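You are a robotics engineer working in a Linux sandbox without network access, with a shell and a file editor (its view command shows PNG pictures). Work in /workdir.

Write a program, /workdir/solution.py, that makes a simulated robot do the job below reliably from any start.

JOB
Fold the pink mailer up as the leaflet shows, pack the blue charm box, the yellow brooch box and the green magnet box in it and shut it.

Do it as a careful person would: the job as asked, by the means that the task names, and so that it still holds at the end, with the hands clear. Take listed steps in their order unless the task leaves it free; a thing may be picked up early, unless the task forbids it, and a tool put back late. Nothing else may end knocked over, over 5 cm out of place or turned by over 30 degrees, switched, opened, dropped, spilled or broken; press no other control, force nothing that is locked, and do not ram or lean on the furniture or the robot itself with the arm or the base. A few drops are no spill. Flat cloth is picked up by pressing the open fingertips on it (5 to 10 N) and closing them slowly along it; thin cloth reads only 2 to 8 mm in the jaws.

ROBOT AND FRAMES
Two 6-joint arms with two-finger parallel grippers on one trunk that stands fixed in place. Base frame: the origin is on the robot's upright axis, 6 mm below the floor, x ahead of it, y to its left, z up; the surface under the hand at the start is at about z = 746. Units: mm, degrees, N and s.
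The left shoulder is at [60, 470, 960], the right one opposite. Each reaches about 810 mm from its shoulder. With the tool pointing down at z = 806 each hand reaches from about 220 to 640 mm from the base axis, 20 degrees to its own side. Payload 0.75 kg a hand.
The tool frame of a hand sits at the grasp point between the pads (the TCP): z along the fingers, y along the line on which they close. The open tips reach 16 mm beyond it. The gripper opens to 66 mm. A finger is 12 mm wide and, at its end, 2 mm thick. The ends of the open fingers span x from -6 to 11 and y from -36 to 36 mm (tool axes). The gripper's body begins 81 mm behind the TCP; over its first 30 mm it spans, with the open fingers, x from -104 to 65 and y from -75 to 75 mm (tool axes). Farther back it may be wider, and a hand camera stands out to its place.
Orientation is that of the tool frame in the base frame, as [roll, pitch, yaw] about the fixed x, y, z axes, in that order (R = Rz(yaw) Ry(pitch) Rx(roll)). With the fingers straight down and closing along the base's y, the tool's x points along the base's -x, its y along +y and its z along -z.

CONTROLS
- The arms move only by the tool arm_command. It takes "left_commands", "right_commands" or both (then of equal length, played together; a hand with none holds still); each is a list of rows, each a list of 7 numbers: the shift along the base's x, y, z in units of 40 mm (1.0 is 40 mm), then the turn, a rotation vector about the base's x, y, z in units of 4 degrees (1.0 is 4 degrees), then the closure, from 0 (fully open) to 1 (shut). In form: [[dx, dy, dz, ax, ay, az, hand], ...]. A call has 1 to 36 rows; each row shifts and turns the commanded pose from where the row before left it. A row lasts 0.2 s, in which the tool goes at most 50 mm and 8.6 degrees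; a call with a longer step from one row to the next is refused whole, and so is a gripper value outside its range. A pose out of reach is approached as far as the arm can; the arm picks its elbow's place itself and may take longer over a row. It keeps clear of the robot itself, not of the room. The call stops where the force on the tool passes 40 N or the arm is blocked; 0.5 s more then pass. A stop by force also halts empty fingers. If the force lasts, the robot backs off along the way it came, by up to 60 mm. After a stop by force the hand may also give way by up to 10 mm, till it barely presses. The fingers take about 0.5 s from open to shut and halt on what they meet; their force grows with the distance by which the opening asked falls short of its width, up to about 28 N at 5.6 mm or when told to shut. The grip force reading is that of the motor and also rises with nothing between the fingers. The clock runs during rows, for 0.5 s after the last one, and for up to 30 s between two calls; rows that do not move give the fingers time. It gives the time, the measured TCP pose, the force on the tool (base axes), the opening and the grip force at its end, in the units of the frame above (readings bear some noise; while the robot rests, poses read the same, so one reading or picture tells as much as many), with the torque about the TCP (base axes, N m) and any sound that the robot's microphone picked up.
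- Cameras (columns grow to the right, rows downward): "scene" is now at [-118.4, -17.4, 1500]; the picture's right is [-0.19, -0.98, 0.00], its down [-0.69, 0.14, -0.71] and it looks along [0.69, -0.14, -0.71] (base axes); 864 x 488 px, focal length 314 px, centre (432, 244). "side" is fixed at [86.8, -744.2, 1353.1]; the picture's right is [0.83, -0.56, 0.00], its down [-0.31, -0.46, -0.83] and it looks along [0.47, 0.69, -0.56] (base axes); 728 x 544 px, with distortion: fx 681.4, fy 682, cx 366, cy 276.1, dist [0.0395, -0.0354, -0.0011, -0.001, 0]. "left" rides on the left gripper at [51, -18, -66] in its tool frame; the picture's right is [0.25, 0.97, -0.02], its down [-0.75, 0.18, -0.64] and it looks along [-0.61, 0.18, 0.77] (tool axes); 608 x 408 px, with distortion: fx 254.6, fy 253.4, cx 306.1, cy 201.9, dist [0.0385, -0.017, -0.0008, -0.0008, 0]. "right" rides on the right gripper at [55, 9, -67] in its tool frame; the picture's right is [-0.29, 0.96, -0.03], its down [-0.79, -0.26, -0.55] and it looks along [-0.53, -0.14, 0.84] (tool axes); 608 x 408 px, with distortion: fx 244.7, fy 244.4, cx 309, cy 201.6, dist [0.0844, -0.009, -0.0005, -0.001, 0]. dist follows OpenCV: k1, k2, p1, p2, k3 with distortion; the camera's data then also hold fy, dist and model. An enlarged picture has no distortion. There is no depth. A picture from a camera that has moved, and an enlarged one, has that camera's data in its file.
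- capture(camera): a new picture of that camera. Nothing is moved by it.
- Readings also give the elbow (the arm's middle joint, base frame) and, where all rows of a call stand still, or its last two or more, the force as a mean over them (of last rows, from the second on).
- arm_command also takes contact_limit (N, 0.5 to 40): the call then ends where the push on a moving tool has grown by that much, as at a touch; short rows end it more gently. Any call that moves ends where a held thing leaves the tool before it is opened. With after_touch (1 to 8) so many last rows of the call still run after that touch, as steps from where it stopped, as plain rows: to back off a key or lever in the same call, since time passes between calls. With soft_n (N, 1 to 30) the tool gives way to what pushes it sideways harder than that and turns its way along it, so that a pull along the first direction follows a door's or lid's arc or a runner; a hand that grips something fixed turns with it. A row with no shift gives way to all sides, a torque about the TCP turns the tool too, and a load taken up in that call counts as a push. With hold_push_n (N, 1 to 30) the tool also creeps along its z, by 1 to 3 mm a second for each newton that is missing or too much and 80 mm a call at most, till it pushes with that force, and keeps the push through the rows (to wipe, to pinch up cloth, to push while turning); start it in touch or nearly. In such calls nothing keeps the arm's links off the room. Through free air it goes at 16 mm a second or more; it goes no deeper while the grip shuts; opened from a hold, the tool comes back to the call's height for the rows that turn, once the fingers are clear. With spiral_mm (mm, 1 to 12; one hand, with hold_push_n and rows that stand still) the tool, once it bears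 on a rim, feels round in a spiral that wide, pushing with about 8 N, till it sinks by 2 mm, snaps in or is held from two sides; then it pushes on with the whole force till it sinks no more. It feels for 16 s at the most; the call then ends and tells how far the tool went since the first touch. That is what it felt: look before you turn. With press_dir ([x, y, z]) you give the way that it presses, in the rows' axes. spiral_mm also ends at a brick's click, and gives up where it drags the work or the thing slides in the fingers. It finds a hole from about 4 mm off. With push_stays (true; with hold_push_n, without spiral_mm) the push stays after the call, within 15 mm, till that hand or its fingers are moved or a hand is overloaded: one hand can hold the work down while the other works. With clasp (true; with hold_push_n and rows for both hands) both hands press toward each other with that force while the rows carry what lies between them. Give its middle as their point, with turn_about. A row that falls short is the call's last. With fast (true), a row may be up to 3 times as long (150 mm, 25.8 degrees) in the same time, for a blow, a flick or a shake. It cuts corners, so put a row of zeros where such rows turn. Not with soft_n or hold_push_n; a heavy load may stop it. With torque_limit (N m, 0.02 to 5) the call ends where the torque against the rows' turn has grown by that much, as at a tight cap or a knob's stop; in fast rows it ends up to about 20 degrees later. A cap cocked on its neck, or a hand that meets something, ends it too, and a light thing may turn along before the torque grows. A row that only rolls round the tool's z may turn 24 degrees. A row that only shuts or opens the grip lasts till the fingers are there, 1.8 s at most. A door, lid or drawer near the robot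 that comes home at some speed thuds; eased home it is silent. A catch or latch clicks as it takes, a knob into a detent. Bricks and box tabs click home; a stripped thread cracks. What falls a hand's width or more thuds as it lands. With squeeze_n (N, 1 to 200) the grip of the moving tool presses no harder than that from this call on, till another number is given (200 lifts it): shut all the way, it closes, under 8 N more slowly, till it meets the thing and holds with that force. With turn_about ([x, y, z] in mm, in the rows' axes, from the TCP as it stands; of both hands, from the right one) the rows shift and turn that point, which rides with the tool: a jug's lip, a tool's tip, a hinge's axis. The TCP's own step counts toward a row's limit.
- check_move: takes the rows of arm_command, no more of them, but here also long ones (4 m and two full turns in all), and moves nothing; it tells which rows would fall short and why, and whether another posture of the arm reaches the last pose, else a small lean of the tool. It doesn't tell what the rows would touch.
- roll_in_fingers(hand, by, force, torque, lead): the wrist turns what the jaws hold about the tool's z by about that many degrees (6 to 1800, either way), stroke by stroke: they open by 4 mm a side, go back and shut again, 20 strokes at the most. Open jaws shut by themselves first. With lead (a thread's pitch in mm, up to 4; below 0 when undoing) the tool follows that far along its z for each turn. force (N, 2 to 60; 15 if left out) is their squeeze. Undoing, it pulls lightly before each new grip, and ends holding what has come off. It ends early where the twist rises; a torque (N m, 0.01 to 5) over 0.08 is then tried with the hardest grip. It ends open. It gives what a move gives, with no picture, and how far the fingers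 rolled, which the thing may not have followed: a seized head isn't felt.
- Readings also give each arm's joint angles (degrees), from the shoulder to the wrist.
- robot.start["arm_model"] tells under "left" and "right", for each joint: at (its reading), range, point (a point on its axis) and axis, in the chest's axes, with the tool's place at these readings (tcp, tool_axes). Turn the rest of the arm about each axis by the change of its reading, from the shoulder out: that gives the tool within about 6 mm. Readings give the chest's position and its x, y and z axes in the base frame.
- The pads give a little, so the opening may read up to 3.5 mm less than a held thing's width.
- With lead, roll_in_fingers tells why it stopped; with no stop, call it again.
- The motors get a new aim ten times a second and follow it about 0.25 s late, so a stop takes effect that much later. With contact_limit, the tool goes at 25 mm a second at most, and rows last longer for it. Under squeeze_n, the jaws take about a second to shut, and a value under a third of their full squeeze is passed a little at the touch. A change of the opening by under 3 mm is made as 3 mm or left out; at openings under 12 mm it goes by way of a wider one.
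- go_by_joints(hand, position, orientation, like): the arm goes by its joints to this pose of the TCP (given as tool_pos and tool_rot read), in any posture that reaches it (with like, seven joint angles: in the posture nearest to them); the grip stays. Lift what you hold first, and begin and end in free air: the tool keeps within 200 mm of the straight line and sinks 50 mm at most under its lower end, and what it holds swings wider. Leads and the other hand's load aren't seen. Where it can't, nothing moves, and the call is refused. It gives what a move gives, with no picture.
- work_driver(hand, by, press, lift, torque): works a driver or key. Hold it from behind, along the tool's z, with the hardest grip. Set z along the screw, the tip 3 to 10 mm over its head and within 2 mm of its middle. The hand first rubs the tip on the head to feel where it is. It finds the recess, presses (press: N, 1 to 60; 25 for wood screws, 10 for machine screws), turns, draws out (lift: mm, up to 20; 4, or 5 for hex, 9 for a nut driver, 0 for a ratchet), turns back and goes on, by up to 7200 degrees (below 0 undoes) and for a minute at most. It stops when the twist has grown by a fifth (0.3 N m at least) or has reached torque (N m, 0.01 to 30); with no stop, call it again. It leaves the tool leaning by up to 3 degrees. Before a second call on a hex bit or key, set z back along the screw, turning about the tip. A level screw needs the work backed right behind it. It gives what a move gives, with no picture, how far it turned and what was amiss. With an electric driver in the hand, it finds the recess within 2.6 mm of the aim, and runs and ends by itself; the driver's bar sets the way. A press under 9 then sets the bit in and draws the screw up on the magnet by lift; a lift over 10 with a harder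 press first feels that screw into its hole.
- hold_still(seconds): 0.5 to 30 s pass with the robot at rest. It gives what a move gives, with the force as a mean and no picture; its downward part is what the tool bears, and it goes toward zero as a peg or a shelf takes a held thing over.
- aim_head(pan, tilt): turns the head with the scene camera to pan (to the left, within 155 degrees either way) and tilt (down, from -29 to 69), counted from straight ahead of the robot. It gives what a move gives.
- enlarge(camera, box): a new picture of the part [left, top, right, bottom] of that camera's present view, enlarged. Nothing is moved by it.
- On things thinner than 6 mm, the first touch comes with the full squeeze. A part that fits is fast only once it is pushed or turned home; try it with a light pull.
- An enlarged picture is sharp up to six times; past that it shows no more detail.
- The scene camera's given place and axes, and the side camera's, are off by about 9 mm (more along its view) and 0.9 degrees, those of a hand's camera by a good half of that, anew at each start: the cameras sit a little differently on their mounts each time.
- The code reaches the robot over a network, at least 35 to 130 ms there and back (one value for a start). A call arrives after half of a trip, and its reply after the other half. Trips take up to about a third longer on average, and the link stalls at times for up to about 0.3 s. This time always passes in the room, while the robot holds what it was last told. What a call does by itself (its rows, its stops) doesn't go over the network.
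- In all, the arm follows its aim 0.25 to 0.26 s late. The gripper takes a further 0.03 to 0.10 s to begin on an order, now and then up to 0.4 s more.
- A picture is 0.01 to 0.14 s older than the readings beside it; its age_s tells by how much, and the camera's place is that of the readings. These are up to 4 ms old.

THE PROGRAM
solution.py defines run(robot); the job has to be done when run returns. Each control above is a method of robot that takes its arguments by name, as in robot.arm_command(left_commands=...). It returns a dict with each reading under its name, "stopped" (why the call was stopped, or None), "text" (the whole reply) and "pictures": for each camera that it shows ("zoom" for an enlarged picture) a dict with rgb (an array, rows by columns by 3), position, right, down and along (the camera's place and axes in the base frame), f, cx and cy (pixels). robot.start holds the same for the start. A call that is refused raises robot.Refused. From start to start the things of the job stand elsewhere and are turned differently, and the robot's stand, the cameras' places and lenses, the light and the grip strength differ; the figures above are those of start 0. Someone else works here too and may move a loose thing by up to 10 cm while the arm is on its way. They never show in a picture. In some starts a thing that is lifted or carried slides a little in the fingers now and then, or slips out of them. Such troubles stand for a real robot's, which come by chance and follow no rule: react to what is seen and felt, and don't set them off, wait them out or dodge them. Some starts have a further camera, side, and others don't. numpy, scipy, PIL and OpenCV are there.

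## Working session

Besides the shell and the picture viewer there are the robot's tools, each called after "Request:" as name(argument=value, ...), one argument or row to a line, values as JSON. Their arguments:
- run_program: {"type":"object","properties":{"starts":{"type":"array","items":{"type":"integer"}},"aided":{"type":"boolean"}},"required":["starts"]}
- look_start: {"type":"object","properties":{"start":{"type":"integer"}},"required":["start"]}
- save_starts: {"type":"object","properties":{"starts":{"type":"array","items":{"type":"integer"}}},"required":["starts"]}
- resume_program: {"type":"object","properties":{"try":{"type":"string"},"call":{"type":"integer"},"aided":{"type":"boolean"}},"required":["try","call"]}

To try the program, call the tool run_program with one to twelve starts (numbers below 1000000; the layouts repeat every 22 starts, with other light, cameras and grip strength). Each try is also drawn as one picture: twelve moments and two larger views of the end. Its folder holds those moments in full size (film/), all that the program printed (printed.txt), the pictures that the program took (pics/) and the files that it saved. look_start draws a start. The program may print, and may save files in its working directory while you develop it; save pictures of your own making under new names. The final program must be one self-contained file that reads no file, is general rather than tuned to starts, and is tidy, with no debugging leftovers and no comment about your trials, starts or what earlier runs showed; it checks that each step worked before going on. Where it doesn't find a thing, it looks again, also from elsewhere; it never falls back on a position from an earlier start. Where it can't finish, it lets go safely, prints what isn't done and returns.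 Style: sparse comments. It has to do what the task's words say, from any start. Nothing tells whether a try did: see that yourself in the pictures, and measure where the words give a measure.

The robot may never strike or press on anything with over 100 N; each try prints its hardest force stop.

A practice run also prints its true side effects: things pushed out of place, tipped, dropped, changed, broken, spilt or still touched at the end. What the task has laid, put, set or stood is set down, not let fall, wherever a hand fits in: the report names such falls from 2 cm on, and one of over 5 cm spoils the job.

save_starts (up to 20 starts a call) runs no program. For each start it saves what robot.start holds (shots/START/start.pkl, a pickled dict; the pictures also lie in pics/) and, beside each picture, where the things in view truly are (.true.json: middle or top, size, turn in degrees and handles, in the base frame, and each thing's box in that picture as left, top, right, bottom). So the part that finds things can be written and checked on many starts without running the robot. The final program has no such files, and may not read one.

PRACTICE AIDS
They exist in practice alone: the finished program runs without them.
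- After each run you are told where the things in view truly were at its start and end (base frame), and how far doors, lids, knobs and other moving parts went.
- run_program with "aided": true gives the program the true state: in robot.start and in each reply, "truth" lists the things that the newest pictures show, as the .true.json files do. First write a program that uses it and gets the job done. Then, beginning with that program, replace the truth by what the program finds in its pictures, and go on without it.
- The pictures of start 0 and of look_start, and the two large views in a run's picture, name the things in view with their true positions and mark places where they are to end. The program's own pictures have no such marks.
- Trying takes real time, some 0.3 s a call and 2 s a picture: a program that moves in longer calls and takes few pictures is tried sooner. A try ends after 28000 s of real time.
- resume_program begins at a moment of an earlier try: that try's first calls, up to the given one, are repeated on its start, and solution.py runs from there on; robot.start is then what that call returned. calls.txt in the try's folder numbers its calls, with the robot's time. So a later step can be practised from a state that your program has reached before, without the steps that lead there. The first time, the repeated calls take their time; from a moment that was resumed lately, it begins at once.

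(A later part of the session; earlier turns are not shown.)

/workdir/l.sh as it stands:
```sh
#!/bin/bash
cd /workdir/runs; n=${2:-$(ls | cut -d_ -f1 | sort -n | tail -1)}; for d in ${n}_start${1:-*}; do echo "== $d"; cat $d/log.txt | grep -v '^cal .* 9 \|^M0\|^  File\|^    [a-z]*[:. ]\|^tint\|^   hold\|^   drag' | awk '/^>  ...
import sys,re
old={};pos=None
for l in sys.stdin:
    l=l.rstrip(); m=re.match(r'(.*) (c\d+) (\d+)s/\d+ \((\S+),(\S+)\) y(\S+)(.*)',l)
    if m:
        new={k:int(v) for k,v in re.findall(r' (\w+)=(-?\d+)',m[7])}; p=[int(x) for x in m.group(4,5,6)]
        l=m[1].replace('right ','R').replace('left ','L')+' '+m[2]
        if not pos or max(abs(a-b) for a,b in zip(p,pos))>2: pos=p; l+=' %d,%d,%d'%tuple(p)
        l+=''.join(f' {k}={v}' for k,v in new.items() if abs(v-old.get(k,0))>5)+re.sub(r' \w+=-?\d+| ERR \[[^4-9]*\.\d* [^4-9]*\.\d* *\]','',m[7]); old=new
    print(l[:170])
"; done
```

```bash
cd /workdir && cat src/g_pack.py src/h_job.py
```

```text
# ---------------------------------------------------------------- packing

ROW = 3  # the boxes lie in a row this far behind the middle of the mailer's bottom
HUES = {"blue charm box": 206, "yellow brooch box": 54, "green magnet box": 111}
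LABEL, BOX = vec(58, 36, 0), vec(66, 42.8, 17.5)
LABEL_HEIGHT, GRIP_HEIGHT = 20.5, 10


class Item(namedtuple("Item", "place size")):
    """A small box; the x axis of its place runs along it."""

    def corners(self):
        return apply(self.place, (np.indices((2, 2, 2)).reshape(3, -1).T - [0.5, 0.5, -0.2]) * self.size)


def chroma(rgb):
    return np.log(rgb + 12) @ np.float32([[1, 0], [-0.5, 0.866], [-0.5, -0.866]])


def label_rim(offset):
    """Points along the four sides of a box's label, this far outside it, and the sides' normals."""
    normals = np.array([X, -X, Y, -Y])[:, None]
    along = np.cross(normals, Z) * np.linspace(-0.38, 0.38, 12)[:, None]
    return (normals / 2 + along) * LABEL + normals * offset, normals + 0 * along


def spot_labels(view, hue):
    """Rough places of the most likely white labels with a border of this hue."""
    step, corner, shape, reach = 1.5, vec(130, -550), (360, 680), 27
    colour = chroma(view.plan(corner, shape, step, LABEL_HEIGHT)) @ np.float32(rz(hue)[:2, :2])
    colour -= blur(colour, 40) / 2
    strength = colour[..., 0] - 0.7 * np.abs(colour[..., 1])
    best, yaws = np.zeros((2, *shape))
    for yaw in range(0, 180, 6):
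        kernels = np.zeros((4, 2 * reach + 1, 2 * reach + 1), np.float32)
        for offset in (-3, 2.5):
            i, j, _ = np.int32(np.round(label_rim(offset)[0] @ rz(yaw).T / step + reach)).T
            kernels[np.arange(4), i, j] = np.sign(offset) / len(i)
        score = np.min([cv2.filter2D(strength, -1, blur(kernel, 0.7)) for kernel in kernels], axis=0)
        yaws[score > best], best = yaw, np.maximum(best, score)
    peaks = np.argwhere((best == cv2.dilate(best, np.ones((15, 15)))) & (best > 0.02))
    return [(vec(*corner + step * cell, 0), rz(yaws[tuple(cell)]))
            for cell in sorted(peaks, key=lambda cell: -best[tuple(cell)])[:6]]


def match_label(view, hue, place):
    """The box of this hue whose label lies near that place, if there is one."""
    colour, (points, normals) = chroma(blur(view.rgb, 0.7)), (a.reshape(-1, 3) for a in label_rim(0))

    def pixels(x, offset=0):
        rim = (points * (1 + x[3]) + offset * normals) @ rz(x[2]).T
        return view.project(apply(place, rim + (x[0], x[1], LABEL_HEIGHT)))

    x = np.zeros(4)
    for span in (7, 4, 2):
        inward = pixels(x, -1) - pixels(x)
        scale = min(6, np.linalg.norm(inward, axis=1).mean())
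        found, size = find_steps(colour @ np.float32(cs(hue)), pixels(x), unit(inward), np.ceil(span * scale) + 1)
        fit = least_squares(lambda x: ((pixels(x) - found) * unit(inward)).sum(1) / scale, x,
                            loss="cauchy", f_scale=span / 4, max_nfev=20)
        x = fit.x
    border = np.median(sample(colour, pixels(x, 2.2)[None]) - sample(colour, pixels(x, -3)[None]), axis=(0, 1))
    fitting = np.mean((np.abs(fit.fun) < 1) & (size > 0.03) & view.inside(found))
    if VERB > 1: log('      label', hue, fitting, x, bearing(border[1], border[0]), np.linalg.norm(border))
    if fitting > 0.68 and abs(x[3]) < 0.25 and abs(wrap(bearing(border[1], border[0]) - hue)) < 20 and border @ cs(hue) > 0.1:
        return Item(compose(place, (x[:3] * [1, 1, 0], rz(x[2]))), BOX * (1 + x[3]))
    return None


def find_box(view, hue):
    return next(filter(None, (match_label(view, hue, place) for place in spot_labels(view, hue))), None)


class Packer(Folder):
    def slot(self, v):
        return compose(self.mailer.place, (vec(ROW, v, 0), np.eye(3)))

    def carry(self, arm, name, goal, shove=0):
        """Takes a box by its long sides and sets it down at the goal. One finger then shoves it on sideways."""
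        item, (R, cost) = self.items[name], leaning(Y, -Z, np.arange(-42, 43, 7))
        tilt, flip, i = np.array(np.meshgrid([0, -8, 8], [0, 180], range(len(R)))).reshape(3, -1)
        width, out = item.size[1], goal[1] @ Y * np.sign(shove)
        take = Key(item.place[0] + GRIP_HEIGHT * Z, item.place[1] @ about(X, tilt) @ R[i], width + 14, self.mailer,
                   cost=5 * cost[i] + 3 * np.abs(tilt))
        put = Key(goal[0] + (GRIP_HEIGHT - 1) * Z, goal[1] @ rz(flip) @ R[i], width + 6, self.mailer)
        over, above, leaving = backed(take, 50), shifted(put, 95 * Z), [put]
        for angle, distance in ((16, 0), (25, abs(shove) + 3)) if shove else ():
            T = about(np.cross(out, Z), angle)
            leaving.append(put._replace(p=put.p + distance * out + (T @ out - out) * put.gap / 2, R=T @ put.R))
        leaving.append(shifted(leaving[-1], 85 * Z - 15 * out))
        pick = yield from self.choose(arm, [over, take, shifted(take, 40 * Z), above] + leaving)

        def bear(key, speed, free=True):
            arm.move([pick(key._replace(gap=arm.gap))], speed, free)
            if abs(arm.width - width) > 8:
                raise Trouble(f"the {name} is not between the fingers")

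        self.travel(arm, pick(over))
        if not (seen := match_label(hand_view(arm), HUES[name], item.place)):
            raise Moved(f"the {name} has moved")
        log('   seen', seen.place[0] - item.place[0], seen.size, item.size)
        take = shifted(take, seen.place[0] - item.place[0])
        arm.move([pick(backed(take, 22))], 50, True)
        arm.move([pick(take)], 30)
        arm.squeeze = 9
        arm.grip(width - 18)
        self.peek("gripped")
        bear(shifted(take, 40 * Z), 40)
        arm.loaded = pick(take._replace(gap=arm.gap))
        self.approach(arm, pick(above._replace(gap=arm.gap)))
        bear(above, 60)
        bear(shifted(put, 24 * Z), 60)
        bear(put._replace(push=-2 * Z), 25, False)
        self.peek("put")
        arm.squeeze, arm.loaded = 200, None
        arm.grip(put.gap)
        arm.move(map(pick, leaving[:-1]), 20)
        self.peek("shoved")
        arm.move(map(pick, leaving[-1:]), 60, True)

    def nudge(self, name, goal):
        """Slides a box with both fingertips pressed on its top."""
        arm, (p, Q), (R, cost) = self.right, self.items[name].place, leaning(X, -Z, np.arange(-30, 31, 6))
        swing = wrap(rotvec(goal[1] @ Q.T)[2], 180)
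        top = (BOARD + self.items[name].size[2] + 5.2 * np.abs(R[:, 2, :1])) * Z
        keys = [Key(at + top, rz(angle) @ Q @ R, 40, self.mailer, -5 * Z, 5 * cost) for at, angle in ((p, 0), (goal[0], swing))]
        keys = [shifted(keys[0], z * Z) for z in (75, 10, 0)] + keys + [shifted(keys[1], z * Z) for z in (0, 75)]
        ways = list(map((yield from self.choose(arm, keys)), keys))
        self.approach(arm, ways[0])
        arm.move(ways[1:2], 60, True)
        arm.move(ways[2:5], 12)
        self.peek("nudged")
        arm.move(ways[5:], 60, True)

    def relays(self, name):
        """Ways for the left hand to put a box on a free spot where the right hand can take it."""
        item = self.items[name]
        clutter, mailer = copy(self.clutter).erase(item.corners()), cKDTree(self.mailer.cloud()[:, :2])
        x, y, yaw = np.mgrid[230:521:8, -120:201:8, 0:180:15].reshape(3, -1)
        p, R = np.c_[x, y, 0 * x].astype(float), rz(yaw)
        footprint = np.mgrid[-3:4, -3:4, 0:1].reshape(3, -1).T * (item.size + [0, 14, 0]) / 6
        room = clutter.room(p[:, None] + footprint @ np.swapaxes(R, 1, 2)).min(1)
        ranks = 3 * np.clip(9 - room, 0, None) ** 2 + np.clip(75 - mailer.query(p[:, :2])[0], 0, None) ** 2 / 8
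        for arm, reach in ((self.left, 130), (self.right, 80)):
            away = (p - arm.shoulder) * [1, 1, 0]
            lean = reach * np.abs((unit(away) * R[..., 0]).sum(1))
            ranks += np.clip(np.linalg.norm(away, axis=1) - lean - 500, 0, None) ** 2 / 100
        for _ in range(8):
            i = ranks.argmin()
            yield self.carry(self.left, name, (p[i], R[i]))
            ranks += 40 * np.exp(-((p - p[i]) ** 2).sum(1) / 1600 - wrap(yaw - yaw[i], 180) ** 2 / 900)


# ---------------------------------------------------------------- the job

# Where the arms reach the mailer best in each stage, and which side of it the left hand holds.
Stage = namedtuple("Stage", "name x y heading side")
FRONT = Stage("front wall", 410, -240, -8, 1)
BACK = Stage("back wall", 390, -235, -12, 1)
FLANKS = {-1: Stage("right side", 410, -240, -5, 1), 1: Stage("left side", 405, -160, 192, -1)}
LID = Stage("lid's flaps", 400, -155, 192, -1)
PACKING = Stage("packing", 400, -155, 192, None)
ARRANGING = Stage("arranging", 400, -155, 192, -1)
SHUTTING = Stage("shutting", 400, -155, 192, -1)
Step = namedtuple("Step", "stage name actions result")


def widened(points, margin):
    return (points[:, None] + margin * np.array([X, -X, Y, -Y])).reshape(-1, 3)


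class Job(Packer):
    def __init__(self, robot):
        super().__init__(robot)
        self.head = Head(robot)
        self.tries, self.setbacks = Counter(), Counter()
        self.stage = self.before = self.tint = self.last = None
        self.result, self.packed = {}, False

    def prepare(self):
        """Finds the flat blank, and uses it to calibrate the head and both arms."""
        for y in (-150, -300, 0):
            try:
                for arm in (self.left, self.right):
                    arm.park()
                self.find_mailer(vec(400, y, 0))
                self.calibrate(self.right)
                self.settle(FRONT)
                return self.calibrate(self.left)
            except Trouble as trouble:
                self.recover(trouble)
        raise Trouble("could not get ready to fold")

    def find_mailer(self, point):
        self.head.face(point)
        self.mailer = self.before = Mailer(self.head.find_blank())
        pink = pinkness(self.head.wide.rgb)
        card = np.median(sample(pink, self.head.wide.project(self.mailer.cloud())[None]))
        self.tint = (max(0, np.median(pink[robot_mask(self.head.wide.rgb, 3, 3) == 0])), card)
        for y in (-420, 130):
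            self.scan(y)

    def calibrate(self, arm):
        blank = self.mailer
        calibrate_arm(arm, blank.place, survey(arm, blank.place))
        if arm is self.left:
            arm.park()
        self.observe()
        if np.abs(self.mailer.corners() - blank.corners()).max() > 10:
            raise Moved("the mailer has moved")

    def observe(self):
        """Looks at the mailer with the head and the right hand, and updates its place and shape."""
        self.stand_back(self.stage in (PACKING, ARRANGING), 10 if len(self.locked) == 2 else 24)
        fixed = {}
        for s in self.locked:
            fixed |= dict(zip(side_panels(s), (90, 80, 100)))
            fixed |= {name: 90 for end in ENDS.values() for name in (f"{end} wall", f"{SIDES[s]} {end} ear")}
        before, result = self.before.moved(self.mailer.place).bent(fixed), self.result
        balls = self.arms_in_view()
        for margin in (35, 150):
            points = widened(np.r_[before.corners(), before.bent(result).corners()], margin)
            sights = [Sight(view, self.tint, balls) for view in (self.head.zoom(points), hand_zoom(self.right, points))]
            self.debug = (sights, before, result, fixed, balls)
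            shape = fit_shape(sights, before, result, fixed)
            if sights[0].agreement(shape) > 0.7 and sights[0].view.inside(sights[0].view.project(shape.corners())).mean() > 0.9:
                self.mailer, self.before, self.result = shape, shape, {}
                if self.stage in (PACKING, ARRANGING):
                    self.find_boxes()
                return
        raise Trouble("the mailer cannot be made out")

    def scan(self, y):
        """An enlarged view of the table round this y, which also renews the clutter map there."""
        view = self.head.zoom([(x, y + side, 0) for x in (200, 680) for side in (-270, 270)])
        self.clutter.look(view, self.mailer)
        return view

    def box_views(self):
        yield hand_zoom(self.right, apply(self.mailer.place, [(u, v, 20) for u in (-70, 70) for v in (-110, 110)]))
        yield self.scan(130)
        yield hand_view(self.right)
        for y in (-300, -100, 100, 300):
            yield self.head.zoom([(x, y + side, 0) for x in (200, 580) for side in (-150, 150)])
        self.let_go()
        self.travel(self.left, Way(vec(330, 130, 260), DOWN, OPEN))
        yield hand_view(self.left)

    def find_boxes(self):
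        if not self.held:
            self.rest(self.left)
        self.items = {}
        for view in self.box_views():
            self.items |= {name: item for name, hue in HUES.items() if name not in self.items and (item := find_box(view, hue))}
            if len(self.items) == len(HUES):
                log('   boxes', *[np.int_(np.r_[apply(invert(self.mailer.place), i.place[0])[:2], wrap(rotvec(i.place[1])[2] - self.mailer.heading, 180), i.size[1]]) for _, i in sorted(self.items.items())])
                return
        raise Trouble(f"the {' and the '.join(set(HUES) - set(self.items))} cannot be found")

    def arms_in_view(self):
        return [ball for arm in (self.left, self.right) for ball in zip(*arm_balls(arm, arm.joints, arm.width)[:2])]

    def approach(self, arm, way):
        """Travels up to the mailer and checks that it is still there."""
        self.travel(arm, way)
        if not self.held:
            sight = Sight(self.head.zoom(widened(self.mailer.corners(), 70)), self.tint, self.arms_in_view())
            moved = sight.locate(self.mailer)
            if sight.agreement(moved) > sight.agreement(self.mailer) + 0.15:
                self.mailer = moved
                raise Moved("the mailer has moved")

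    def folding_steps(self):
        """What is still to be folded, in order."""
        m = self.mailer

        def flat(name, *edge):
            return m.at(name, *edge, 0)[2] < 9

        def more(name, first):
            return first + 4 * min(2, self.tries[name])

        def off(name, panel, low, high):
            slack = 4 * (self.tries[name] > 0 and name != self.last)
            return not low - slack <= m[panel] <= high + slack

        spots = (-30, 30, 60)
        flanks_begun = any(m[f"right {end} ear"] > 30 for end in ENDS.values())
        if flat("front wall", -119.5, 0):
            name = "prise the front wall"
            force = max(14, 18 - 2 * self.setbacks[name])
            yield Step(FRONT, name, [self.prise("front wall", (-117.5, 101 * s), 40, force, (48, OPEN), 8 * s) for s in (-1, 1)], {"front wall": 16})
        if m["front wall"] < 55:
            yield Step(FRONT, "raise the front wall", map(self.raise_front_wall, spots), {"front wall": 70})
        if off(name := "crease the front wall", "front wall", 85, 180) and not flanks_begun:
            yield Step(FRONT, name, [self.press_front_wall(v, more(name, 149)) for v in spots], {"front wall": 91, "left front ear": -22, "right front ear": -22})
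        if flat("right lid wing", 182, -136.2):
            yield Step(BACK, "prise the lid", [self.prise("right lid wing", (182, -136.2), 36)], {"right lid wing": 15})
        if off(name := "fold the back wall", "back wall", 85, 180) and not flanks_begun:
            yield Step(BACK, name, [self.fold_back_wall(min(164, more(name, 161)))], {"back wall": 91, "lid": -42, "right lid wing": 5, "left back ear": -28, "right back ear": -28})
        for s, stage in FLANKS.items():
            outer, _, inner = names = side_panels(s)
            if s in self.locked:
                continue
            if flat(inner, 0, 224.3 * s):
                yield Step(stage, f"prise the {inner}", [self.prise(inner, (0, 224.3 * s), 40)], {inner: 16})
            for end in ENDS:
                ear = f"{SIDES[s]} {ENDS[end]} ear"
                if off(name := f"fold the {ear}", ear, 84, 97):
                    angles = [77] if m[ear] > 90 else [a for a in (more(name, 152), 80, 60, 40) if a > m[ear] + 40]
                    yield Step(stage, name, [self.fold_ear(s, end, angle) for angle in angles], {ear: 90})
            if m[outer] < 33:
                yield Step(stage, f"raise the {outer}", [self.raise_side(s)], dict(zip(names, (47, 0, 22))))
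            yield Step(stage, f"roll the {inner} in", [self.roll_side(s)], dict(zip(names, (90, 80, 100))))
        for s, side in SIDES.items():
            wing = f"{side} lid wing"
            if off(name := f"fold the {wing}", wing, 82, 97):
                yield Step(LID, name, [self.fold_wing(s, 79 if m[wing] > 90 else more(name, 152))], {wing: 90, "tuck flap": -12})
        if m["tuck flap"] < 45:
            yield Step(LID, "fold the tuck flap", [self.fold_flap(s, a) for a in (120, 105) for s in SIDES], {"tuck flap": 70})

    def packing_steps(self):
        """The outer two boxes go in first, far enough apart for the fingers that bring the third."""
        if self.packed:
            return
        if len(self.items) < len(HUES):
            yield Step(PACKING, "look for the boxes", [], {})
        local = {name: apply(invert(self.mailer.place), item.corners()) for name, item in self.items.items()}
        inside = sorted((n for n in local if (np.abs(local[n].mean(0)[:2]) < (50, 85)).all()), key=lambda n: local[n][:, 1].mean())
        width = np.median([item.size[1] for item in self.items.values()])
        pitch = width + (7 if len(inside) < 3 else 1)
        sides = [[], [np.sign(local[n][:, 1].mean()) for n in inside], [-1, 1], [-1, 0, 1]][len(inside)]
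        for name, s in zip(inside, sides):
            u, v, _ = local[name].T
            astray = (s * v).min() < width / 2 + 2.5 if len(inside) < 3 else np.abs(v).max() > 79 or u.min() < -46
            if astray and self.tries[step := f"set the {name} right, with {len(inside)} packed"] < 2:
                yield Step(ARRANGING, step, [self.nudge(name, self.slot(s * pitch))], {})
        s = 1 if not inside else -sum(sides)
        goal, shove = self.slot(28 * s), s * (pitch - 28)
        waiting = sorted(set(local) - set(inside), key=lambda n: np.linalg.norm(self.items[n].place[0] - self.right.shoulder))
        for name in waiting:
            if next(self.carry(self.right, name, goal, shove)).cost < (TOO_DEAR if self.tries[f"hand the {name} over"] else 130):
                yield Step(PACKING, f"pack the {name}", [self.carry(self.right, name, goal, shove)], {})
        for name in waiting:
            yield Step(PACKING, f"hand the {name} over", self.relays(name), {})
        self.packed = True

    def next_step(self):
        for steps in (self.folding_steps(), self.packing_steps())[bool(self.items):]:
            for step in steps:
                return step
        if self.mailer["lid"] < 87:
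            return Step(SHUTTING, "shut the lid", [self.shut()], {"lid": 91, "tuck flap": 88})

    def price_at(self, place, stage, limit=TOO_DEAR):
        """The price of the most cramped of a stage's remaining steps, were the mailer at that place."""
        twin, worst, priced = copy(self), 0, set()
        twin.left, twin.mailer = copy(self.left), self.mailer.moved(place)
        twin.spare = 2 if place is self.mailer.place else 4
        if stage.side and (self.held != stage.side or place is not self.mailer.place):
            worst, twin.left.goal, twin.left.gap = next(twin.hold(stage.side))
        while worst < limit and (step := twin.next_step()) and step.stage is stage and step.name not in priced:
            priced.add(step.name)
            worst = max(worst, self.cheapest(step.actions)[1].cost)
            twin.mailer = twin.mailer.bent(step.result)
        return worst

    def best_place(self, stage):
        """A free place on the table where the arms have room for a stage."""
        best = (self.price_at(self.mailer.place, stage) - 30, self.mailer.place)
        home, shifts = vec(stage.x, stage.y, 0), np.mgrid[-100:61:10, -150:121:15, 0:1].reshape(3, -1).T
        options, costs = [], []
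        for swing in range(-36, 37, 6) if best[0] > AMPLE else ():
            options.extend(shifts + swing * Z)
            costs.extend(20 * self.blocked(self.mailer.moved((home, rz(stage.heading + swing))), shifts))
        if options:
            scaled = np.array(options) / [30, 60, 12]
            ranks = costs + 6 * (scaled ** 2).sum(1)
            for _ in range(20):
                i = ranks.argmin()
                place = (home + options[i] * [1, 1, 0], rz(stage.heading + options[i][2]))
                limit = min(TOO_DEAR, best[0] - costs[i])
                if (price := self.price_at(place, stage, limit)) < limit:
                    best = (costs[i] + price, place)
                if best[0] < AMPLE:
                    break
                ranks += 30 * np.exp(-((scaled - scaled[i]) ** 2).sum(1))
        log('  place', stage.name, best[0], best[1][0], bearing(*best[1][1][1::-1, 0]))
        return best[1]

    def settle(self, stage):
        """Brings the mailer to a good place for a stage."""
        if self.held and self.held != stage.side:
            self.let_go()
            self.observe()
        for _ in range(4 * (stage is not PACKING)):
            p, Q = self.best_place(stage)
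            swing = rotvec(Q @ self.mailer.place[1].T)[2]
            if np.linalg.norm(p - self.mailer.place[0]) < 6 and abs(swing) < 3:
                break
            if self.held:
                self.let_go()
                self.observe()
            shove = self.slide if self.mailer["front wall"] > 75 else self.drag
            self.do(*(shove(p, a) for a in (swing, swing - 360 * np.sign(swing)) if abs(a) < 240))
            self.observe()
        self.stage = stage

    def recover(self, trouble):
        """Puts back a box that is still in a hand, and takes both hands off the work."""
        print(f"Setback: {trouble}")
        log('TROUBLE', trouble)
        self.stage = None
        for arm in (self.right, self.left)[:1 if self.held else 2]:
            with suppress(Trouble):
                if (way := arm.loaded) and arm.width > way.gap + 8:
                    self.travel(arm, way._replace(p=way.p + 40 * Z))
                    arm.move([way], 30)
            arm.squeeze, arm.loaded = 200, None
            with suppress(Trouble):
                if arm.aim[0][2] < 220:
                    arm.grip(min(OPEN, arm.width + 14))
                    arm.shift(-40 * arm.aim[1][:, 2])
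        with suppress(Trouble):
            self.let_go()

    def advance(self, step):
        """Does the next thing that a step needs: placing the mailer, holding it, or the step itself."""
        if self.stage is not step.stage:
            self.settle(step.stage)
        elif self.held != step.stage.side:
            self.do(self.hold(step.stage.side))
            self.observe()
        elif self.held and self.robot.hold_still(seconds=0.5)["left_force"][2] < 9:
            raise Moved("the left hand has lost its hold")
        else:
            self.result = step.result
            if step.actions:
                self.do(*step.actions)
            self.observe()
            self.tries[step.name] += 1
            self.last = step.name

    def regain(self, trouble):
        for _ in range(3):
            self.recover(trouble)
            try:
                return self.observe()
            except Trouble as again:
                trouble = again
        raise trouble

    def work(self):
        while step := self.next_step():
            if self.tries[step.name] > 3 or self.setbacks[step.name] > 4:
                raise Trouble(f"could not {step.name}")
            log('>', step.name)
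            try:
                self.advance(step)
            except Trouble as trouble:
                self.setbacks[step.name] += 1
                self.regain(trouble)

    def withdraw(self):
        if self.mailer:
            self.let_go()
            for arm in (self.right, self.left):
                self.rest(arm)


def run(robot):
    job = Job(robot)
    try:
        job.prepare()
        job.work()
        print("The mailer is folded, packed and shut.")
    except (Trouble, robot.Refused) as trouble:
        job.recover(trouble)
        undone = ["folded", "packed", "shut"][bool(job.items) + job.packed:]
        print(f"Not done: {trouble}. The mailer is not {' or '.join(undone)}.")
    with suppress(Trouble):
        job.withdraw()
```

```bash
cd /workdir && cat src/dbg.py exp/h.py exp/e.py exp/e1.py exp/w.py dev/sim.py dev/job.py dev/ed.py; cat dev/ck.py
```

```text
import pickle, os, time, faulthandler
_WD = open("watchdog.txt", "a")
from PIL import Image
np.set_printoptions(precision=1, suppress=True, linewidth=200)
_T0 = time.time()
def log(*a):
    with open('log.txt', 'a') as f: print(*[round(float(v), 2) if isinstance(v, (float, np.floating)) else v for v in a], file=f)
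class Rec:
    def __init__(s, robot): s._r = robot; s.start = robot.start; s.Refused = robot.Refused; s.n = 0; s.T = {}; s.t = 0; s.note(robot.start)
    def note(s, r):
        s.t = r.get('time', s.t)
        for t in r.get('truth') or []: s.T[t['name'].replace('pink mailer ', '')] = dict(t, n=s.n)
    def __getattr__(s, k):
        def f(**kw):
            faulthandler.dump_traceback_later(1200, exit=True, file=_WD)
            if time.time() - _T0 > 14000: log('WATCHDOG'); raise SystemExit
            s.n += 1; r = getattr(s._r, k)(**kw); s.note(r)
            if k == 'arm_command':
                x = [l for l in r['text'].split('\n') if not l.startswith(('time', 'left_', 'left joints allow', 'right_', 'right joints allow', 'chest', 'head', 'stops so'))]
                if x: log('   !', s.n, str(x)[:130])
            return r
        return f
SH = {'front wall': 'F', 'back wall': 'B', 'lid': 'lid', 'tuck flap': 'tuck'}
for _s in ('left', 'right'):
    for _a, _b in (('front ear', 'fe'), ('back ear', 'be'), ('outer wall', 'o'), ('wall top', 't'), ('inner wall', 'i'), ('lid wing', 'w')): SH[_s + ' ' + _a] = _s[0].upper() + _b
def truth(robot):
    T = robot.T
    if 'pink mailer' not in T: return ''
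    m = T['pink mailer']
    return f"M{[int(v) for v in m['centre']]} y{m['yaw']+90:.0f} t{m['tilt']} " + ' '.join(f"{b}={T[a]['now']:.0f}{'' if T[a]['n']==robot.n else '?'}" for a, b in SH.items() if a in T and abs(T[a]['now']) > .5)
class _P(pickle.Pickler):
    def persistent_id(s, o):
        if isinstance(o, Rec): return 'robot'
        if isinstance(o, type) and o.__module__ == Rec.__module__: return o.__name__
def save(robot, name, obj):
    n = robot.n + getattr(Rec, 'base', 0)
    with open(f'{name}.pkl', 'wb') as f: _P(f).dump((n, obj))
    log('CHECKPOINT', name, os.path.basename(os.getcwd()), 'call', n, 't', robot.t, 'real', round(time.time() - _T0))
def restore(robot, path):
    u = pickle.Unpickler(open(f'/workdir/runs/{path}.pkl', 'rb')); u.persistent_load = lambda k: robot if k == 'robot' else globals()[k]
    Rec.base, obj = u.load(); return obj
def snap(robot, side, p, r, tag):
    px = side.project(np.array(p)); k = r * side.focal[0] / np.linalg.norm(p - side.frame[0]); k = np.clip(k, 60, 360); s = vec(k, k * .747) * 2; c = np.clip(px - s / 2, 0, side.size - s)
    im = robot.enlarge(camera='side', box=[float(v) for v in (*c, *c + s)])['pictures']['zoom']['rgb']
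    Image.fromarray(im).save(f's{robot.n:03d}_{tag}.jpg')


Arm.push = np.zeros(3)
def shot(robot, head, p, tag, r=60):
    v = head.zoom([p + r * X, p - r * X, p + r * Y, p - r * Y]); c = v.project(p).astype(int); k = int(r * v.focal[0] / np.linalg.norm(p - v.frame[0]))
    Image.fromarray(np.uint8(v.rgb)).crop((c[0] - k * 1.25, c[1] - k, c[0] + k * 1.25, c[1] + k)).save(f's{robot.n:03d}_{tag}.jpg')


VERB = 1
def log_plan(b, arm, keys, picks, costs):
    def why(k, i):
        w = way_of(k, i); q = arm.inverse(w.p, w.R); sh = b.crowding(arm, q, k.gap, b.surroundings(arm, k.mailer)); n = sh.argmax()
        j = np.minimum(q - JOINT_LOW, JOINT_HIGH - q).argmin()
        if joint_margin(q) <= 0 or awkwardness(q) > sh.max() ** 2: return f"q{j + 1}={q[j]:.0f}"
        c = arm_balls(arm, q, k.gap)[0][n]
        return (['fing'] * 48 + ['rail'] * 7 + ['motor', 'mount', 'mount', 'cam', 'wrist', 'wrist'] + ['fore'] * 3)[n] + '(%.0f,%.0f,%.0f)' % tuple(c)
    worst = int(np.argmax(costs)); n = len(keys); sel = sorted(set(np.linspace(0, n - 1, min(n, 7)).astype(int)) | {worst})
    if VERB or max(costs) > 150: log('   plan', arm.name[0], ' '.join(f"{np.degrees(np.arccos(-keys[t].R[picks[t]][2, 2])):.0f}@{bearing(-keys[t].R[picks[t]][1, 2], -keys[t].R[picks[t]][0, 2]):.0f}" + (f":{costs[t]:.0f}" if costs[t] > 25 else '') + (f"[{t}/{n} {why(keys[t], picks[t])}]" if t == worst and costs[t] > 40 else '') for t in sel))
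def log_travel(b, arm, steps, gap, tree):
    w = b.crowding(arm, steps, gap, tree, 14).max(-1)
    if w.max() > 8: log('   travel short', np.int_([w[0], w.max(), w[-1]]), w.argmax(), len(w))
def show(m):
    return f"({m.place[0][0]:.0f},{m.place[0][1]:.0f}{',z%.0f' % m.place[0][2] if m.place[0][2] > 1 else ''}) y{m.heading:.0f} " + ' '.join(f"{b}={m[a]:.0f}" for a, b in SH.items() if abs(m[a]) > 1.5)
CHUNK = 8
Arm.squeeze = 200
Arm.clicks = 0
Bench.spare = 0; Job.last = None; Arm.wary = 0
_show=show
def show(m): return re.sub(r' ([LR](fe|be|o)|F|B)=(8[89]|9[012])\b| [LR]t=80 [LR]i=(99|100)','',_show(m))
SQ, SLACK, RC = 10, 6, 7
EDGE = 79
FOLLOW = 1
PEEK = False
class Aided(Job):
    M0 = None
    def true_state(s):
        T = s.robot.T; m = T['pink mailer']
        yaw = s.mailer.heading + wrap(m['yaw'] + 90 - s.mailer.heading, 180); Q = rz(yaw)
        if s.M0 is None: s.M0 = vec(*m['centre'][:2], 0) - s.mailer.place[0]; log('M0', s.M0)
        def pitch(n, sign):
            a = vec(*T[n]['axis']) @ Q * (1 if 'left' in n else -1); return wrap(bearing(sign * a[2], a[0]) - 90) + 90
        for wall, part, sign in (('front wall', 'front ear', -1), ('back wall', 'back ear', 1), ('lid', 'lid wing', 1)):
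            for n in ('left ' + part, 'right ' + part):
                if 'axis' in T.get(n, {}) and T[n]['n'] > T.get(wall, {'n': -9})['n'] + 2:
                    T[wall] = dict(n=T[n]['n'], now=pitch(n, sign) - (T['back wall']['now'] if wall == 'lid' else 0))
        return Mailer((vec(*m['centre'][:2], 0) - s.M0, Q), s.mailer.angles | {n: T[n]['now'] for n in SH if n in T and T[n]['n'] > s.robot.n - 3})
    def peek(s, tag, pic=True):
        if not PEEK: return
        shot(s.robot, s.head, s.mailer.place[0] + 60 * Z, tag.replace(' ', '_'), 170) if PEEK == 'head' or not s.side else snap(s.robot, s.side, s.mailer.place[0] + 70 * Z, 200, tag.replace(' ', '_'))
        log(f'{s.robot.t:.0f}s', tag, show(s.true_state()), 't', s.robot.T['pink mailer']['tilt'], 'w', s.right.width, np.int_(s.right.reply['right_force']), 'L', np.int_(s.right.reply['left_force']))
    def observe(s):
        n0 = s.robot.n
        super().observe()
        if 1:
            sights, before, result, fixed, balls = s.debug; s.debug = None; T = s.robot.T; e = s.mailer; t = s.true_state() if T else e
            pickle.dump(dict(views=[dict(rgb=np.uint8(g.view.rgb), frame=g.view.frame, focal=g.view.focal, centre=g.view.centre) for g in sights], place=t.place, angles=t.angles, est=(e.place, e.angles), before=(before.place, before.angles),
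                             result=result, fixed=fixed, balls=balls, tint=s.tint, T=T, M0=s.M0), open(f'v{s.robot.n + getattr(Rec, "base", 0):03d}.pkl', 'wb'))
        d = (e.place[0] - t.place[0])[:2]; ag = [g.agreement(e) for g in sights]
        s.check(show(e) + (f' ag {ag[0]:.2f} {ag[1]:.2f}' if min(ag) < .84 else '') + (f' ERR {d}' if np.abs(d).max() > 2 else '') + ''.join(f' [{SH[n]} is {t[n]:.0f}]' for n in SH if abs(t[n] - e[n]) > 3.5))
    def check(s, text):
        n = s.robot.n + getattr(Rec, 'base', 0)
        with open(f'c{n}.pkl', 'wb') as f: _P(f).dump((n, s))
        log(f'  c{n} {s.robot.t:.0f}s/{time.time() - _T0:.0f}', text)
    def scan(s, y):
        v = super().scan(y); C = s.clutter
        o = v.plan(C.CORNER, C.SHAPE, C.STEP, 0); o[C.map == 0] = [255, 0, 0]; Image.fromarray(np.uint8(o[::-1, ::-1])).save(f'm{s.robot.n:03d}.png')
        return v
    def box_views(s):
        for v in super().box_views():
            pickle.dump(dict(rgb=np.uint8(v.rgb), frame=v.frame, focal=v.focal, centre=v.centre, dist=v.dist, T=s.robot.T, M0=s.M0), open(f'b{s.robot.n:03d}.pkl', 'wb')); yield v
def new(robot, cls=None):
    robot = Rec(robot); j = (cls or Aided)(robot); P = robot.start['pictures']; j.side = View(P['side']) if 'side' in P else None; return j
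def begin(robot, *paths):
    def when(p):
        d, c = p.split('/'); return float(re.search(rf' {c} (\d+)s', open(f'/workdir/runs/{d}/log.txt').read())[1])
    path = min(paths, key=lambda p: abs(when(p) - robot.start['time'])) if paths[1:] else paths[0]
    robot = Rec(robot); o = restore(robot, path)
    if 'packed' not in o.__dict__: o.packed = False; o.clutter.marks = np.uint8(o.clutter.map == 0); o.clutter.eye = o.head.wide.frame[0]
    if 'result' not in o.__dict__: o.result = {}; o.setbacks = Counter()
    if 'locked' not in o.__dict__: o.locked = {s for s in SIDES if o.mailer[SIDES[s] + ' outer wall'] > 80}
    for n, a in o.mailer.angles.items(): robot.T.setdefault(n, dict(now=a, n=-9))
    return o

View.__getstate__ = lambda s: {k: v for k, v in s.__dict__.items() if k != 'rgb'}
Arm.__getstate__ = lambda s: s.__dict__ | {'reply': {k: v for k, v in s.reply.items() if k != 'pictures'}}
_real = run
def run(robot):
    global Job, CHUNK, VERB; VERB = 0; CHUNK = 99
    Job = Aided; Aided.side = None
    _real(Rec(robot))
def run(robot):
    global CHUNK, VERB, PEEK; VERB = 1; CHUNK = 99
    j = begin(robot, '080_start53/c66'); R = j.robot
    old = Arm.move; on = []
    def move(arm, path, speed=60, free=False):
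        path = list(path)
        if speed != 5 and not on: return old(arm, path, speed, free)
        on.append(1)
        def tell():
            im = R.enlarge(camera='right', box=[180, 130, 440, 304])['pictures']['zoom']['rgb']; Image.fromarray(im).save(f's{R.n:03d}_r.jpg')
            p, Q = arm.pose; t = sorted([p + s * Q[:, 1] * (arm.width + 1) / 2 for s in (1, -1)], key=lambda a: a[0]); T = R.T
            log(apply(invert(j.mailer.place), t)[:, ::2].ravel(), arm.gap, arm.width, arm.reply['right_finger_force'], np.int_(arm.reply['right_force']), [T.get(n, {}).get('now') for n in ('front wall', 'right front ear', 'right outer wall')], T['pink mailer']['centre'])
        for w in path: old(arm, [w], speed); tell()
    Arm.move = move
    j.do(*j.next_step().actions)

_run = run
def run(robot):
    import traceback
    try: _run(robot)
    except Exception: log(''.join(l for l in traceback.format_exc().splitlines(True) if not set(l.strip()) <= set('~^'))[-900:])
from ck import *
import ck
NAMES=['fing'] * 48 + ['rail'] * 7 + ['motor', 'mount', 'mount', 'cam', 'wrist', 'wrist'] + ['fore'] * 5
def offline(j,show=True):
    def play(arm,steps,speed,free):
        q=steps[:,:6]; sh=j.crowding(arm,q,steps[-1,6],j.surroundings(arm,j.mailer)); t,n=np.unravel_index(sh.argmax(),sh.shape)
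        if show: print('  move',arm.name[0],len(q),'->',arm.forward(q[-1])[0].round(),q[-1].round(),'margin',round(joint_margin(q).min()),'short',round(sh.max()),NAMES[n],t,arm_balls(arm,q[t],steps[-1,6])[0][n].round())
        arm.goal=arm.joints=q[-1]; arm.gap=arm.width=steps[-1,6]; arm.push=steps[-1,7:]
    def move(arm,path,speed=60,free=False):
        steps=arm.trace(path,arm.goal)
        if joint_margin(steps[1:,:6]).min()<-1.5: i=joint_margin(steps[:,:6]).argmin(); print('  CANNOT',i,len(steps),steps[i,:6].round(),steps[0,:6].round(),steps[-1,:6].round())
        play(arm,steps,speed,free)
    Arm.play=play; Arm.move=move; Arm.grip=lambda a,g: setattr(a,'gap',g)
    Fake.hold_still=lambda s,**k: {}
    j.approach=j.travel
if __name__=='__main__':
    ck.CHUNK=99
    for c in sys.argv[1:]:
        j=load(c); offline(j); s=j.next_step(); print(c,s.name,show(j.mailer)); j.do(*s.actions)
from ck import *
import ck,sim
ck.CHUNK=99; ck.VERB=0
notes=[]
def note(*a):
    s=' '.join(str(round(min(v,9999)) if isinstance(v,(float,np.floating)) else v) for v in a).strip()
    if s.startswith('place'):
        if a[2]>70: notes.append(f'[{a[1]} {a[2]:.0f} {a[3][0]:.0f},{a[3][1]:.0f},{a[4]:.0f}]')
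    elif s.startswith('>'): cur[0]=s[2:].replace('the ','')
    elif s.startswith('plan'): notes.append(cur[0]+re.search(r':\d+\[.*?\]',s)[0])
    elif s.startswith(('TROUBLE','travel')): notes.append(cur[0]+' '+s)
cur=[""]; ck.log=note; ck.print=lambda *a: 0
def go(path,seed):
    rng=np.random.default_rng(seed); j=load(path); sim.offline(j,False); del j.approach; notes.clear(); t0=time.time()
    j.left.base=j.right.base; j.left.goal=j.left.joints=j.left.inverse(vec(330,500,300),DOWN)
    def move(arm,path,speed=60,free=False):
        steps=arm.trace(path,arm.goal)
        if joint_margin(steps[1:,:6]).min()<-1.5: raise OutOfReach('cannot follow')
        arm.play(steps,speed,free)
    def play(arm,steps,speed,free):
        arm.goal=arm.joints=steps[-1,:6]; arm.gap=arm.width=steps[-1,6]; arm.push=steps[-1,7:]; arm.clicks+=1; arm.reply=arm.reply|{'left_force':[0,0,15]}
    Arm.move=move; Arm.play=play; Fake.hold_still=lambda s,**k: {'left_force':[0,0,20]}; j.robot=Fake(); Aided.approach=Aided.travel
    def observe(s):
        s.stand_back(False,10 if len(s.locked)==2 else 24); r=dict(s.result)
        for n in r:
            if 'ear' in n and len(r)==1: r[n]=min(92,s.mailer[n])
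            elif 'back ear' in n: r[n]=ear
            elif 'front ear' in n: r[n]=-16
            elif n=='lid' and r[n]<0: r[n]=lid
            elif n=='tuck flap' and 0<r[n]<80: r[n]=61
        s.mailer=s.before=s.before.moved(s.mailer.place).bent(r).shifted(*rng.normal(size=2)*2,rng.normal()*.6); s.result={}
    ear,lid=rng.uniform(-43,-26),rng.uniform(-53,-44)
    def prise(s,*a):
        g=Folder.prise(s,*a); yield next(g)
        old=Arm.move
        def stop(*a): raise ZeroDivisionError
        Arm.move=stop
        try: next(g)
        except ZeroDivisionError: pass
        Arm.move=old
    Aided.observe=observe; Aided.prise=prise; Aided.packing_steps=lambda s: (s.items.update(a=0) for _ in [0] if s.left is j.left and s.items.update(a=0))
    try: j.settle(FRONT); j.work(); end='ok'
    except Trouble as e: end='FAIL '+str(e)
    print(path,end,round(time.time()-t0),'s',' | '.join(notes),flush=True)
if __name__=='__main__':
  for a in sys.argv[2:]:
    d=glob.glob('/workdir/runs/'+a)[0]; c=re.search(r' (c\d+) ',open(d+'/log.txt').read())[1]; go(os.path.basename(d)+'/'+c,int(sys.argv[1]))
def sub(f,*pairs):
    f='/workdir/'+f; s=open(f).read()
    for a,b in zip(pairs[::2],pairs[1::2]):
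        assert s.count(a)==1,(f,a,s.count(a)); s=s.replace(a,b)
    open(f,'w').write(s)
def cut(f,a,b,new):
    f='/workdir/'+f; s=open(f).read(); i=s.index(a); k=s.index(b,i) if b else len(s); open(f,'w').write(s[:i]+new+s[k:])
import re,glob,sys,time,pickle
for _f in sorted(glob.glob('/workdir/src/[a-z]_*.py'))+['/workdir/src/dbg.py','/workdir/exp/h.py']: exec(compile(open(_f).read(),_f,'exec'))
def log(*a): print(*[round(float(v),1) if isinstance(v,(float,np.floating)) else v for v in a])
class Fake:
    start={}; Refused=Exception
def load(p): return begin(Fake(),p)
sys.path.insert(0,'/workdir/dev'); from util import sheet
def mk(d):
    v=View.__new__(View); v.rgb=np.float32(d['rgb']); v.frame,v.focal,v.centre=d['frame'],d['focal'],d['centre']; v.dist=d.get('dist',np.zeros(5)); v.size=vec(*v.rgb.shape[1::-1]); return v
```

```bash
cd /workdir && for s in 64 65; do ./l.sh $s 089 | sed 's/\[[A-Za-z]* is [-0-9]*\]//g' | cut -c1-170 | head -50; done
```

```text
== 089_start64
   ! 18 ["right hand out of reach, approached as far as the arm can: row 4 (row 4: the arm would meet the robot's body; short by 12.0 mm a
   stop [5.9, 0.2, 2.5] [-1.5, -6.5, 3.7]
TROUBLE the right arm was held back by the robot's body
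   ! 38 ["right hand out of reach, approached as far as the arm can: row 3 (row 3: the arm would meet the robot's body; short by 4.0 mm an
   stop [1.5, -1.5, -3.7] [-2.1, -6.0, 3.4]
TROUBLE the right arm was held back by the robot's body
   ! 58 ["right hand out of reach, approached as far as the arm can: row 3 (row 3: the arm would meet the robot's body; short by 3.0 mm an
   stop [-2.0, -0.1, -4.1] [-1.2, -5.0, 3.5]
TROUBLE the right arm was held back by the robot's body
TROUBLE could not get ready to fold
   travel short [15 15  0] 0 67
== 089_start65
 c29 421,-223,-4
  place front wall -18.96 [ 421.2 -223.4    0. ] -4.11
 c50
prise front wall c57
   ! 74 ['stopped in row 7 (right hand): the force on the tool passed its limit at 45 N (the readings are from after the stop); the comman
   stop [0.5, 1.4, 3.5] [-2.6, -1.3, 8.4]
TROUBLE the right arm was stopped in row 7 (right hand): the force on the tool passed its limit at 45 N (the readings are from after the stop); the commanded pose is now 
prise front wall c82 416,-217,-4
  place front wall -19.77 [ 415.6 -217.     0. ] -4.11
prise front wall c89
prise front wall c122
   ! 129 ['stopped in row 6 (right hand): the force on the tool passed its limit at 40 N (the readings are from after the stop); the comman
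   stop [0.3, 1.0, 3.4] [-0.2, 1.0, 9.6]
TROUBLE the right arm was stopped in row 6 (right hand): the force on the tool passed its limit at 40 N (the readings are from after the stop); the commanded pose is now 
prise front wall c137 413,-211,-3
  place front wall -20.62 [ 413.5 -211.4    0. ] -3.36
prise front wall c145
prise front wall c175 417,-211,-3  
   ! 182 ['stopped in row 6 (right hand): the force on the tool passed its limit at 40 N (the readings are from after the stop); the comman
   stop [-0.3, 2.2, 4.3] [-0.5, 2.7, 10.0]
TROUBLE the right arm was stopped in row 6 (right hand): the force on the tool passed its limit at 40 N (the readings are from after the stop); the commanded pose is now 
prise front wall c190 413,-205,-2 
  place front wall -25.76 [ 412.6 -205.4    0. ] -2.44
prise front wall c198  
prise front wall c228 416,-205,-2  
prise front wall c258  
TROUBLE could not prise the front wall
```

```bash
cd /workdir && grep -h 'gripped\|rocked\|prise the front' runs/089_start65/log.txt | cut -c1-170; echo; for s in 55 56 57 58 59 60 61 62 63 67; do echo $s $(grep -m1 ' c[0-9]* .*y' runs/089_start$s/log.txt >/dev/null; grep -A12 -m1 '> prise the front' runs/089_start$s/log.txt | grep ' c[0-9]' | head -1 | cut -c1-40); grep -m3 'gripped\|rocked' runs/089_start$s/log.txt | tail -2 | cut -c1-150; done; sed -n 56,76p runs/089_start65/calls.txt | cut -c1-100
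```

```text
> prise the front wall
> prise the front wall
      gripped -2.79 8.5 [ 0.6 -1.8] -42.96 [-42.2   2.7] 8.3 [2.3, -7.3, 22.4]
> prise the front wall
> prise the front wall
> prise the front wall
      gripped -2.8 7.51 [ 0.3 -1.4] -43.6 [-42.9   2.9] 8.6 [4.3, -6.2, 21.3]
      gripped 1.72 0.6 [0.6 2.3] -66.28 [-66.2   2.8] 10.0 [5.6, 1.4, 27.4]
      rocked 51.8 0.2 [-21  -3  28] 0.0
> prise the front wall
> prise the front wall
> prise the front wall
> prise the front wall
      gripped -2.84 7.47 [ 0.4 -1.4] -43.27 [-42.4   2.9] 8.5 [4.3, -3.6, 17.4]
      gripped 0.93 -3.48 [-2.9  1.8] -69.7 [-67.3   3.4] 9.6 [-2.4, -1.3, 31.5]
      rocked 52.4 0.0 [-21  -2  26] 0.0
> prise the front wall
> prise the front wall
> prise the front wall
> prise the front wall
      gripped -2.8 6.7 [ 0.8 -1.8] -43.35 [-42.8   3. ] 8.8 [3.0, -5.4, 18.4]
      gripped 0.91 -2.56 [-1.6  2.1] -68.8 [-68.2   4.2] 8.0 [0.1, -0.9, 27.1]
      rocked 52.4 0.1 [-19  -3  25] -0.0
> prise the front wall
      gripped -2.62 8.91 [ 1.2 -1.3] -42.59 [-41.6   2.9] 7.7 [0.4, -6.2, 22.7]
      gripped 1.43 -3.21 [-3.4  2.5] -69.57 [-68.4   3.5] 8.1 [4.3, -0.8, 34.0]
      rocked 52.8 0.0 [-19  -5  26] 0.0
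TROUBLE could not prise the front wall

55 c56 110s/130 (387,-238) y5 Lfe=2 Lbe=-
      gripped -0.09 5.54 [1.5 0.5] -61.51 [-61.1   2.4] 9.5 [4.7, -1.4, 28.4]
      rocked 58.0 18.8 [-20  -3  26] 39.1
56 c66 130s/160 (388,-345) y10 Lfe=3 Lbe=
      gripped -0.09 7.5 [2.1 0.7] -59.37 [-58.3   3. ] 9.3 [0.9, 1.2, 16.0]
      rocked 57.7 17.2 [-18   0  28] 38.3
57 c65 130s/161 (392,-341) y31 Lbe=-3
      gripped -0.17 5.09 [1.8 0.3] -61.98 [-61.3   2.4] 8.8 [6.3, -0.2, 20.0]
      rocked 57.9 16.4 [-19  -4  25] 39.1
58 c58 125s/132 (377,-283) y17 Lfe=2 Lbe=
      gripped 0.03 5.26 [1.7 0.9] -61.98 [-60.9   2.8] 9.0 [5.0, 1.3, 18.6]
      rocked 45.2 0.2 [-21  -4  30] 8.3
59 c66 141s/163 (439,-244) y-12 Lfe=2 Lbe
      gripped -0.43 3.06 [1.6 0.3] -64.13 [-63.8   2.3] 9.7 [-2.4, -2.8, 25.1]
      rocked 57.7 18.1 [-22  -1  28] 39.3
60 c66 131s/159 (392,-320) y19 Lfe=2 Lbe=
      gripped -0.4 6.5 [2.3 0.3] -60.88 [-60.5   2.1] 10.6 [5.3, 0.4, 19.0]
      rocked 46.6 0.1 [-19  -2  29] 0.1
61 c65 142s/170 (384,-231) y4 F=-2 tuck=2
      gripped -0.51 2.87 [ 1.2 -0.1] -63.94 [-63.9   2.1] 9.2 [0.9, -3.8, 25.8]
      rocked 49.3 0.2 [-8  0 14] 14.4
62 c65 133s/163 (408,-254) y-7 Lfe=2 Lbe=
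      gripped -0.26 3.46 [1.5 0.6] -63.36 [-63.5   2.8] 9.1 [3.5, -0.9, 27.0]
      gripped 0.02 7.51 [1.7 0.8] -44.71 [-43.    2.8] 8.7 [5.5, -2.3, 16.1]
63 c56 101s/119 (400,-342) y17 Lfe=2 Lbe=
      gripped -0.48 2.42 [1.7 0.5] -64.92 [-64.1   2.2] 9.1 [-0.5, 1.6, 19.7]
      rocked 58.0 19.1 [-23  -4  27] 39.3
67 c92 208s/271 (381,-144) y-32 Lfe=2 Lbe
      gripped 2.43 2.11 [1.5 3.2] -64.84 [-65.    4.3] 9.2 [1.9, 4.8, 28.1]
      rocked 51.2 0.1 [-12   0  32] 0.0
56 118.5 s enlarge
57 118.6 s enlarge
58 122.0 s hold_still
59 125.3 s arm_command
60 127.6 s arm_command
61 129.5 s arm_command
62 131.7 s arm_command
63 133.3 s arm_command
64 135.8 s arm_command
65 138.5 s arm_command
66 144.3 s arm_command
67 146.6 s arm_command
68 148.4 s arm_command
69 150.3 s arm_command
70 152.2 s arm_command
71 154.0 s arm_command
72 156.4 s arm_command
73 158.3 s arm_command
74 160.3 s arm_command
75 162.9 s arm_command
76 164.0 s arm_command
```

```bash
cd /workdir && for s in 62 67; do grep -B4 -A3 'passed its limit' runs/089_start$s/log.txt | cut -c1-130; done
```

```text
  c65 133s/163 (408,-254) y-7 Lfe=2 Lbe=-2 Rfe=2
> prise the front wall
      gripped 0.05 7.1 [1.5 1. ] -45.18 [-45.    2.9] 8.9 [1.0, -6.5, 20.5]
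      gripped -0.26 3.46 [1.5 0.6] -63.36 [-63.5   2.8] 9.1 [3.5, -0.9, 27.0]
   ! 88 ['stopped in row 7 (right hand): the force on the tool passed its limit at 42 N (the readings are from after the stop); th
   stop [-1.8, 1.6, 5.9] [7.0, 1.5, -2.4]
TROUBLE the right arm was stopped in row 7 (right hand): the force on the tool passed its limit at 42 N (the readings are from aft
  c96 206s/282 (407,-247) y-6 Lfe=2 Lbe=-2 Rfe=2 Ri=2
> prise the front wall
  place front wall -21.27 [ 406.7 -247.3    0. ] -6.33
      gripped 0.08 4.67 [0.3 0.4] -61.97 [-61.5   2.6] 10.3 [4.6, 3.2, 16.4]
      rocked 55.9 4.6 [-19 -12  24] 38.8
  c238 541s/849 (393,-235) y-20 tuck=2 Lfe=-25 Lbe=-2 Rfe=-27 Rbe=3 Rt=-2 Rw=17
> fold the back wall
   ! 247 ['stopped in row 7 (right hand): the force on the tool passed its limit at 40 N (the readings are from after the stop); t
   stop [2.9, -2.9, -0.7] [0.9, -1.5, -1.5]
TROUBLE the right arm was stopped in row 7 (right hand): the force on the tool passed its limit at 40 N (the readings are from aft
  c257 596s/950 (349,-206) y-35 B=41 tuck=13 Lfe=-25 Lbe=-6 Lw=-3 Rfe=-27 Rbe=-4 Rt=-2 Rw=11 [B is 33] [lid is 14] [tuck is 1] [Lw
> fold the back wall
  place back wall 1.82 [ 390. -235.    0.] -12.0
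```

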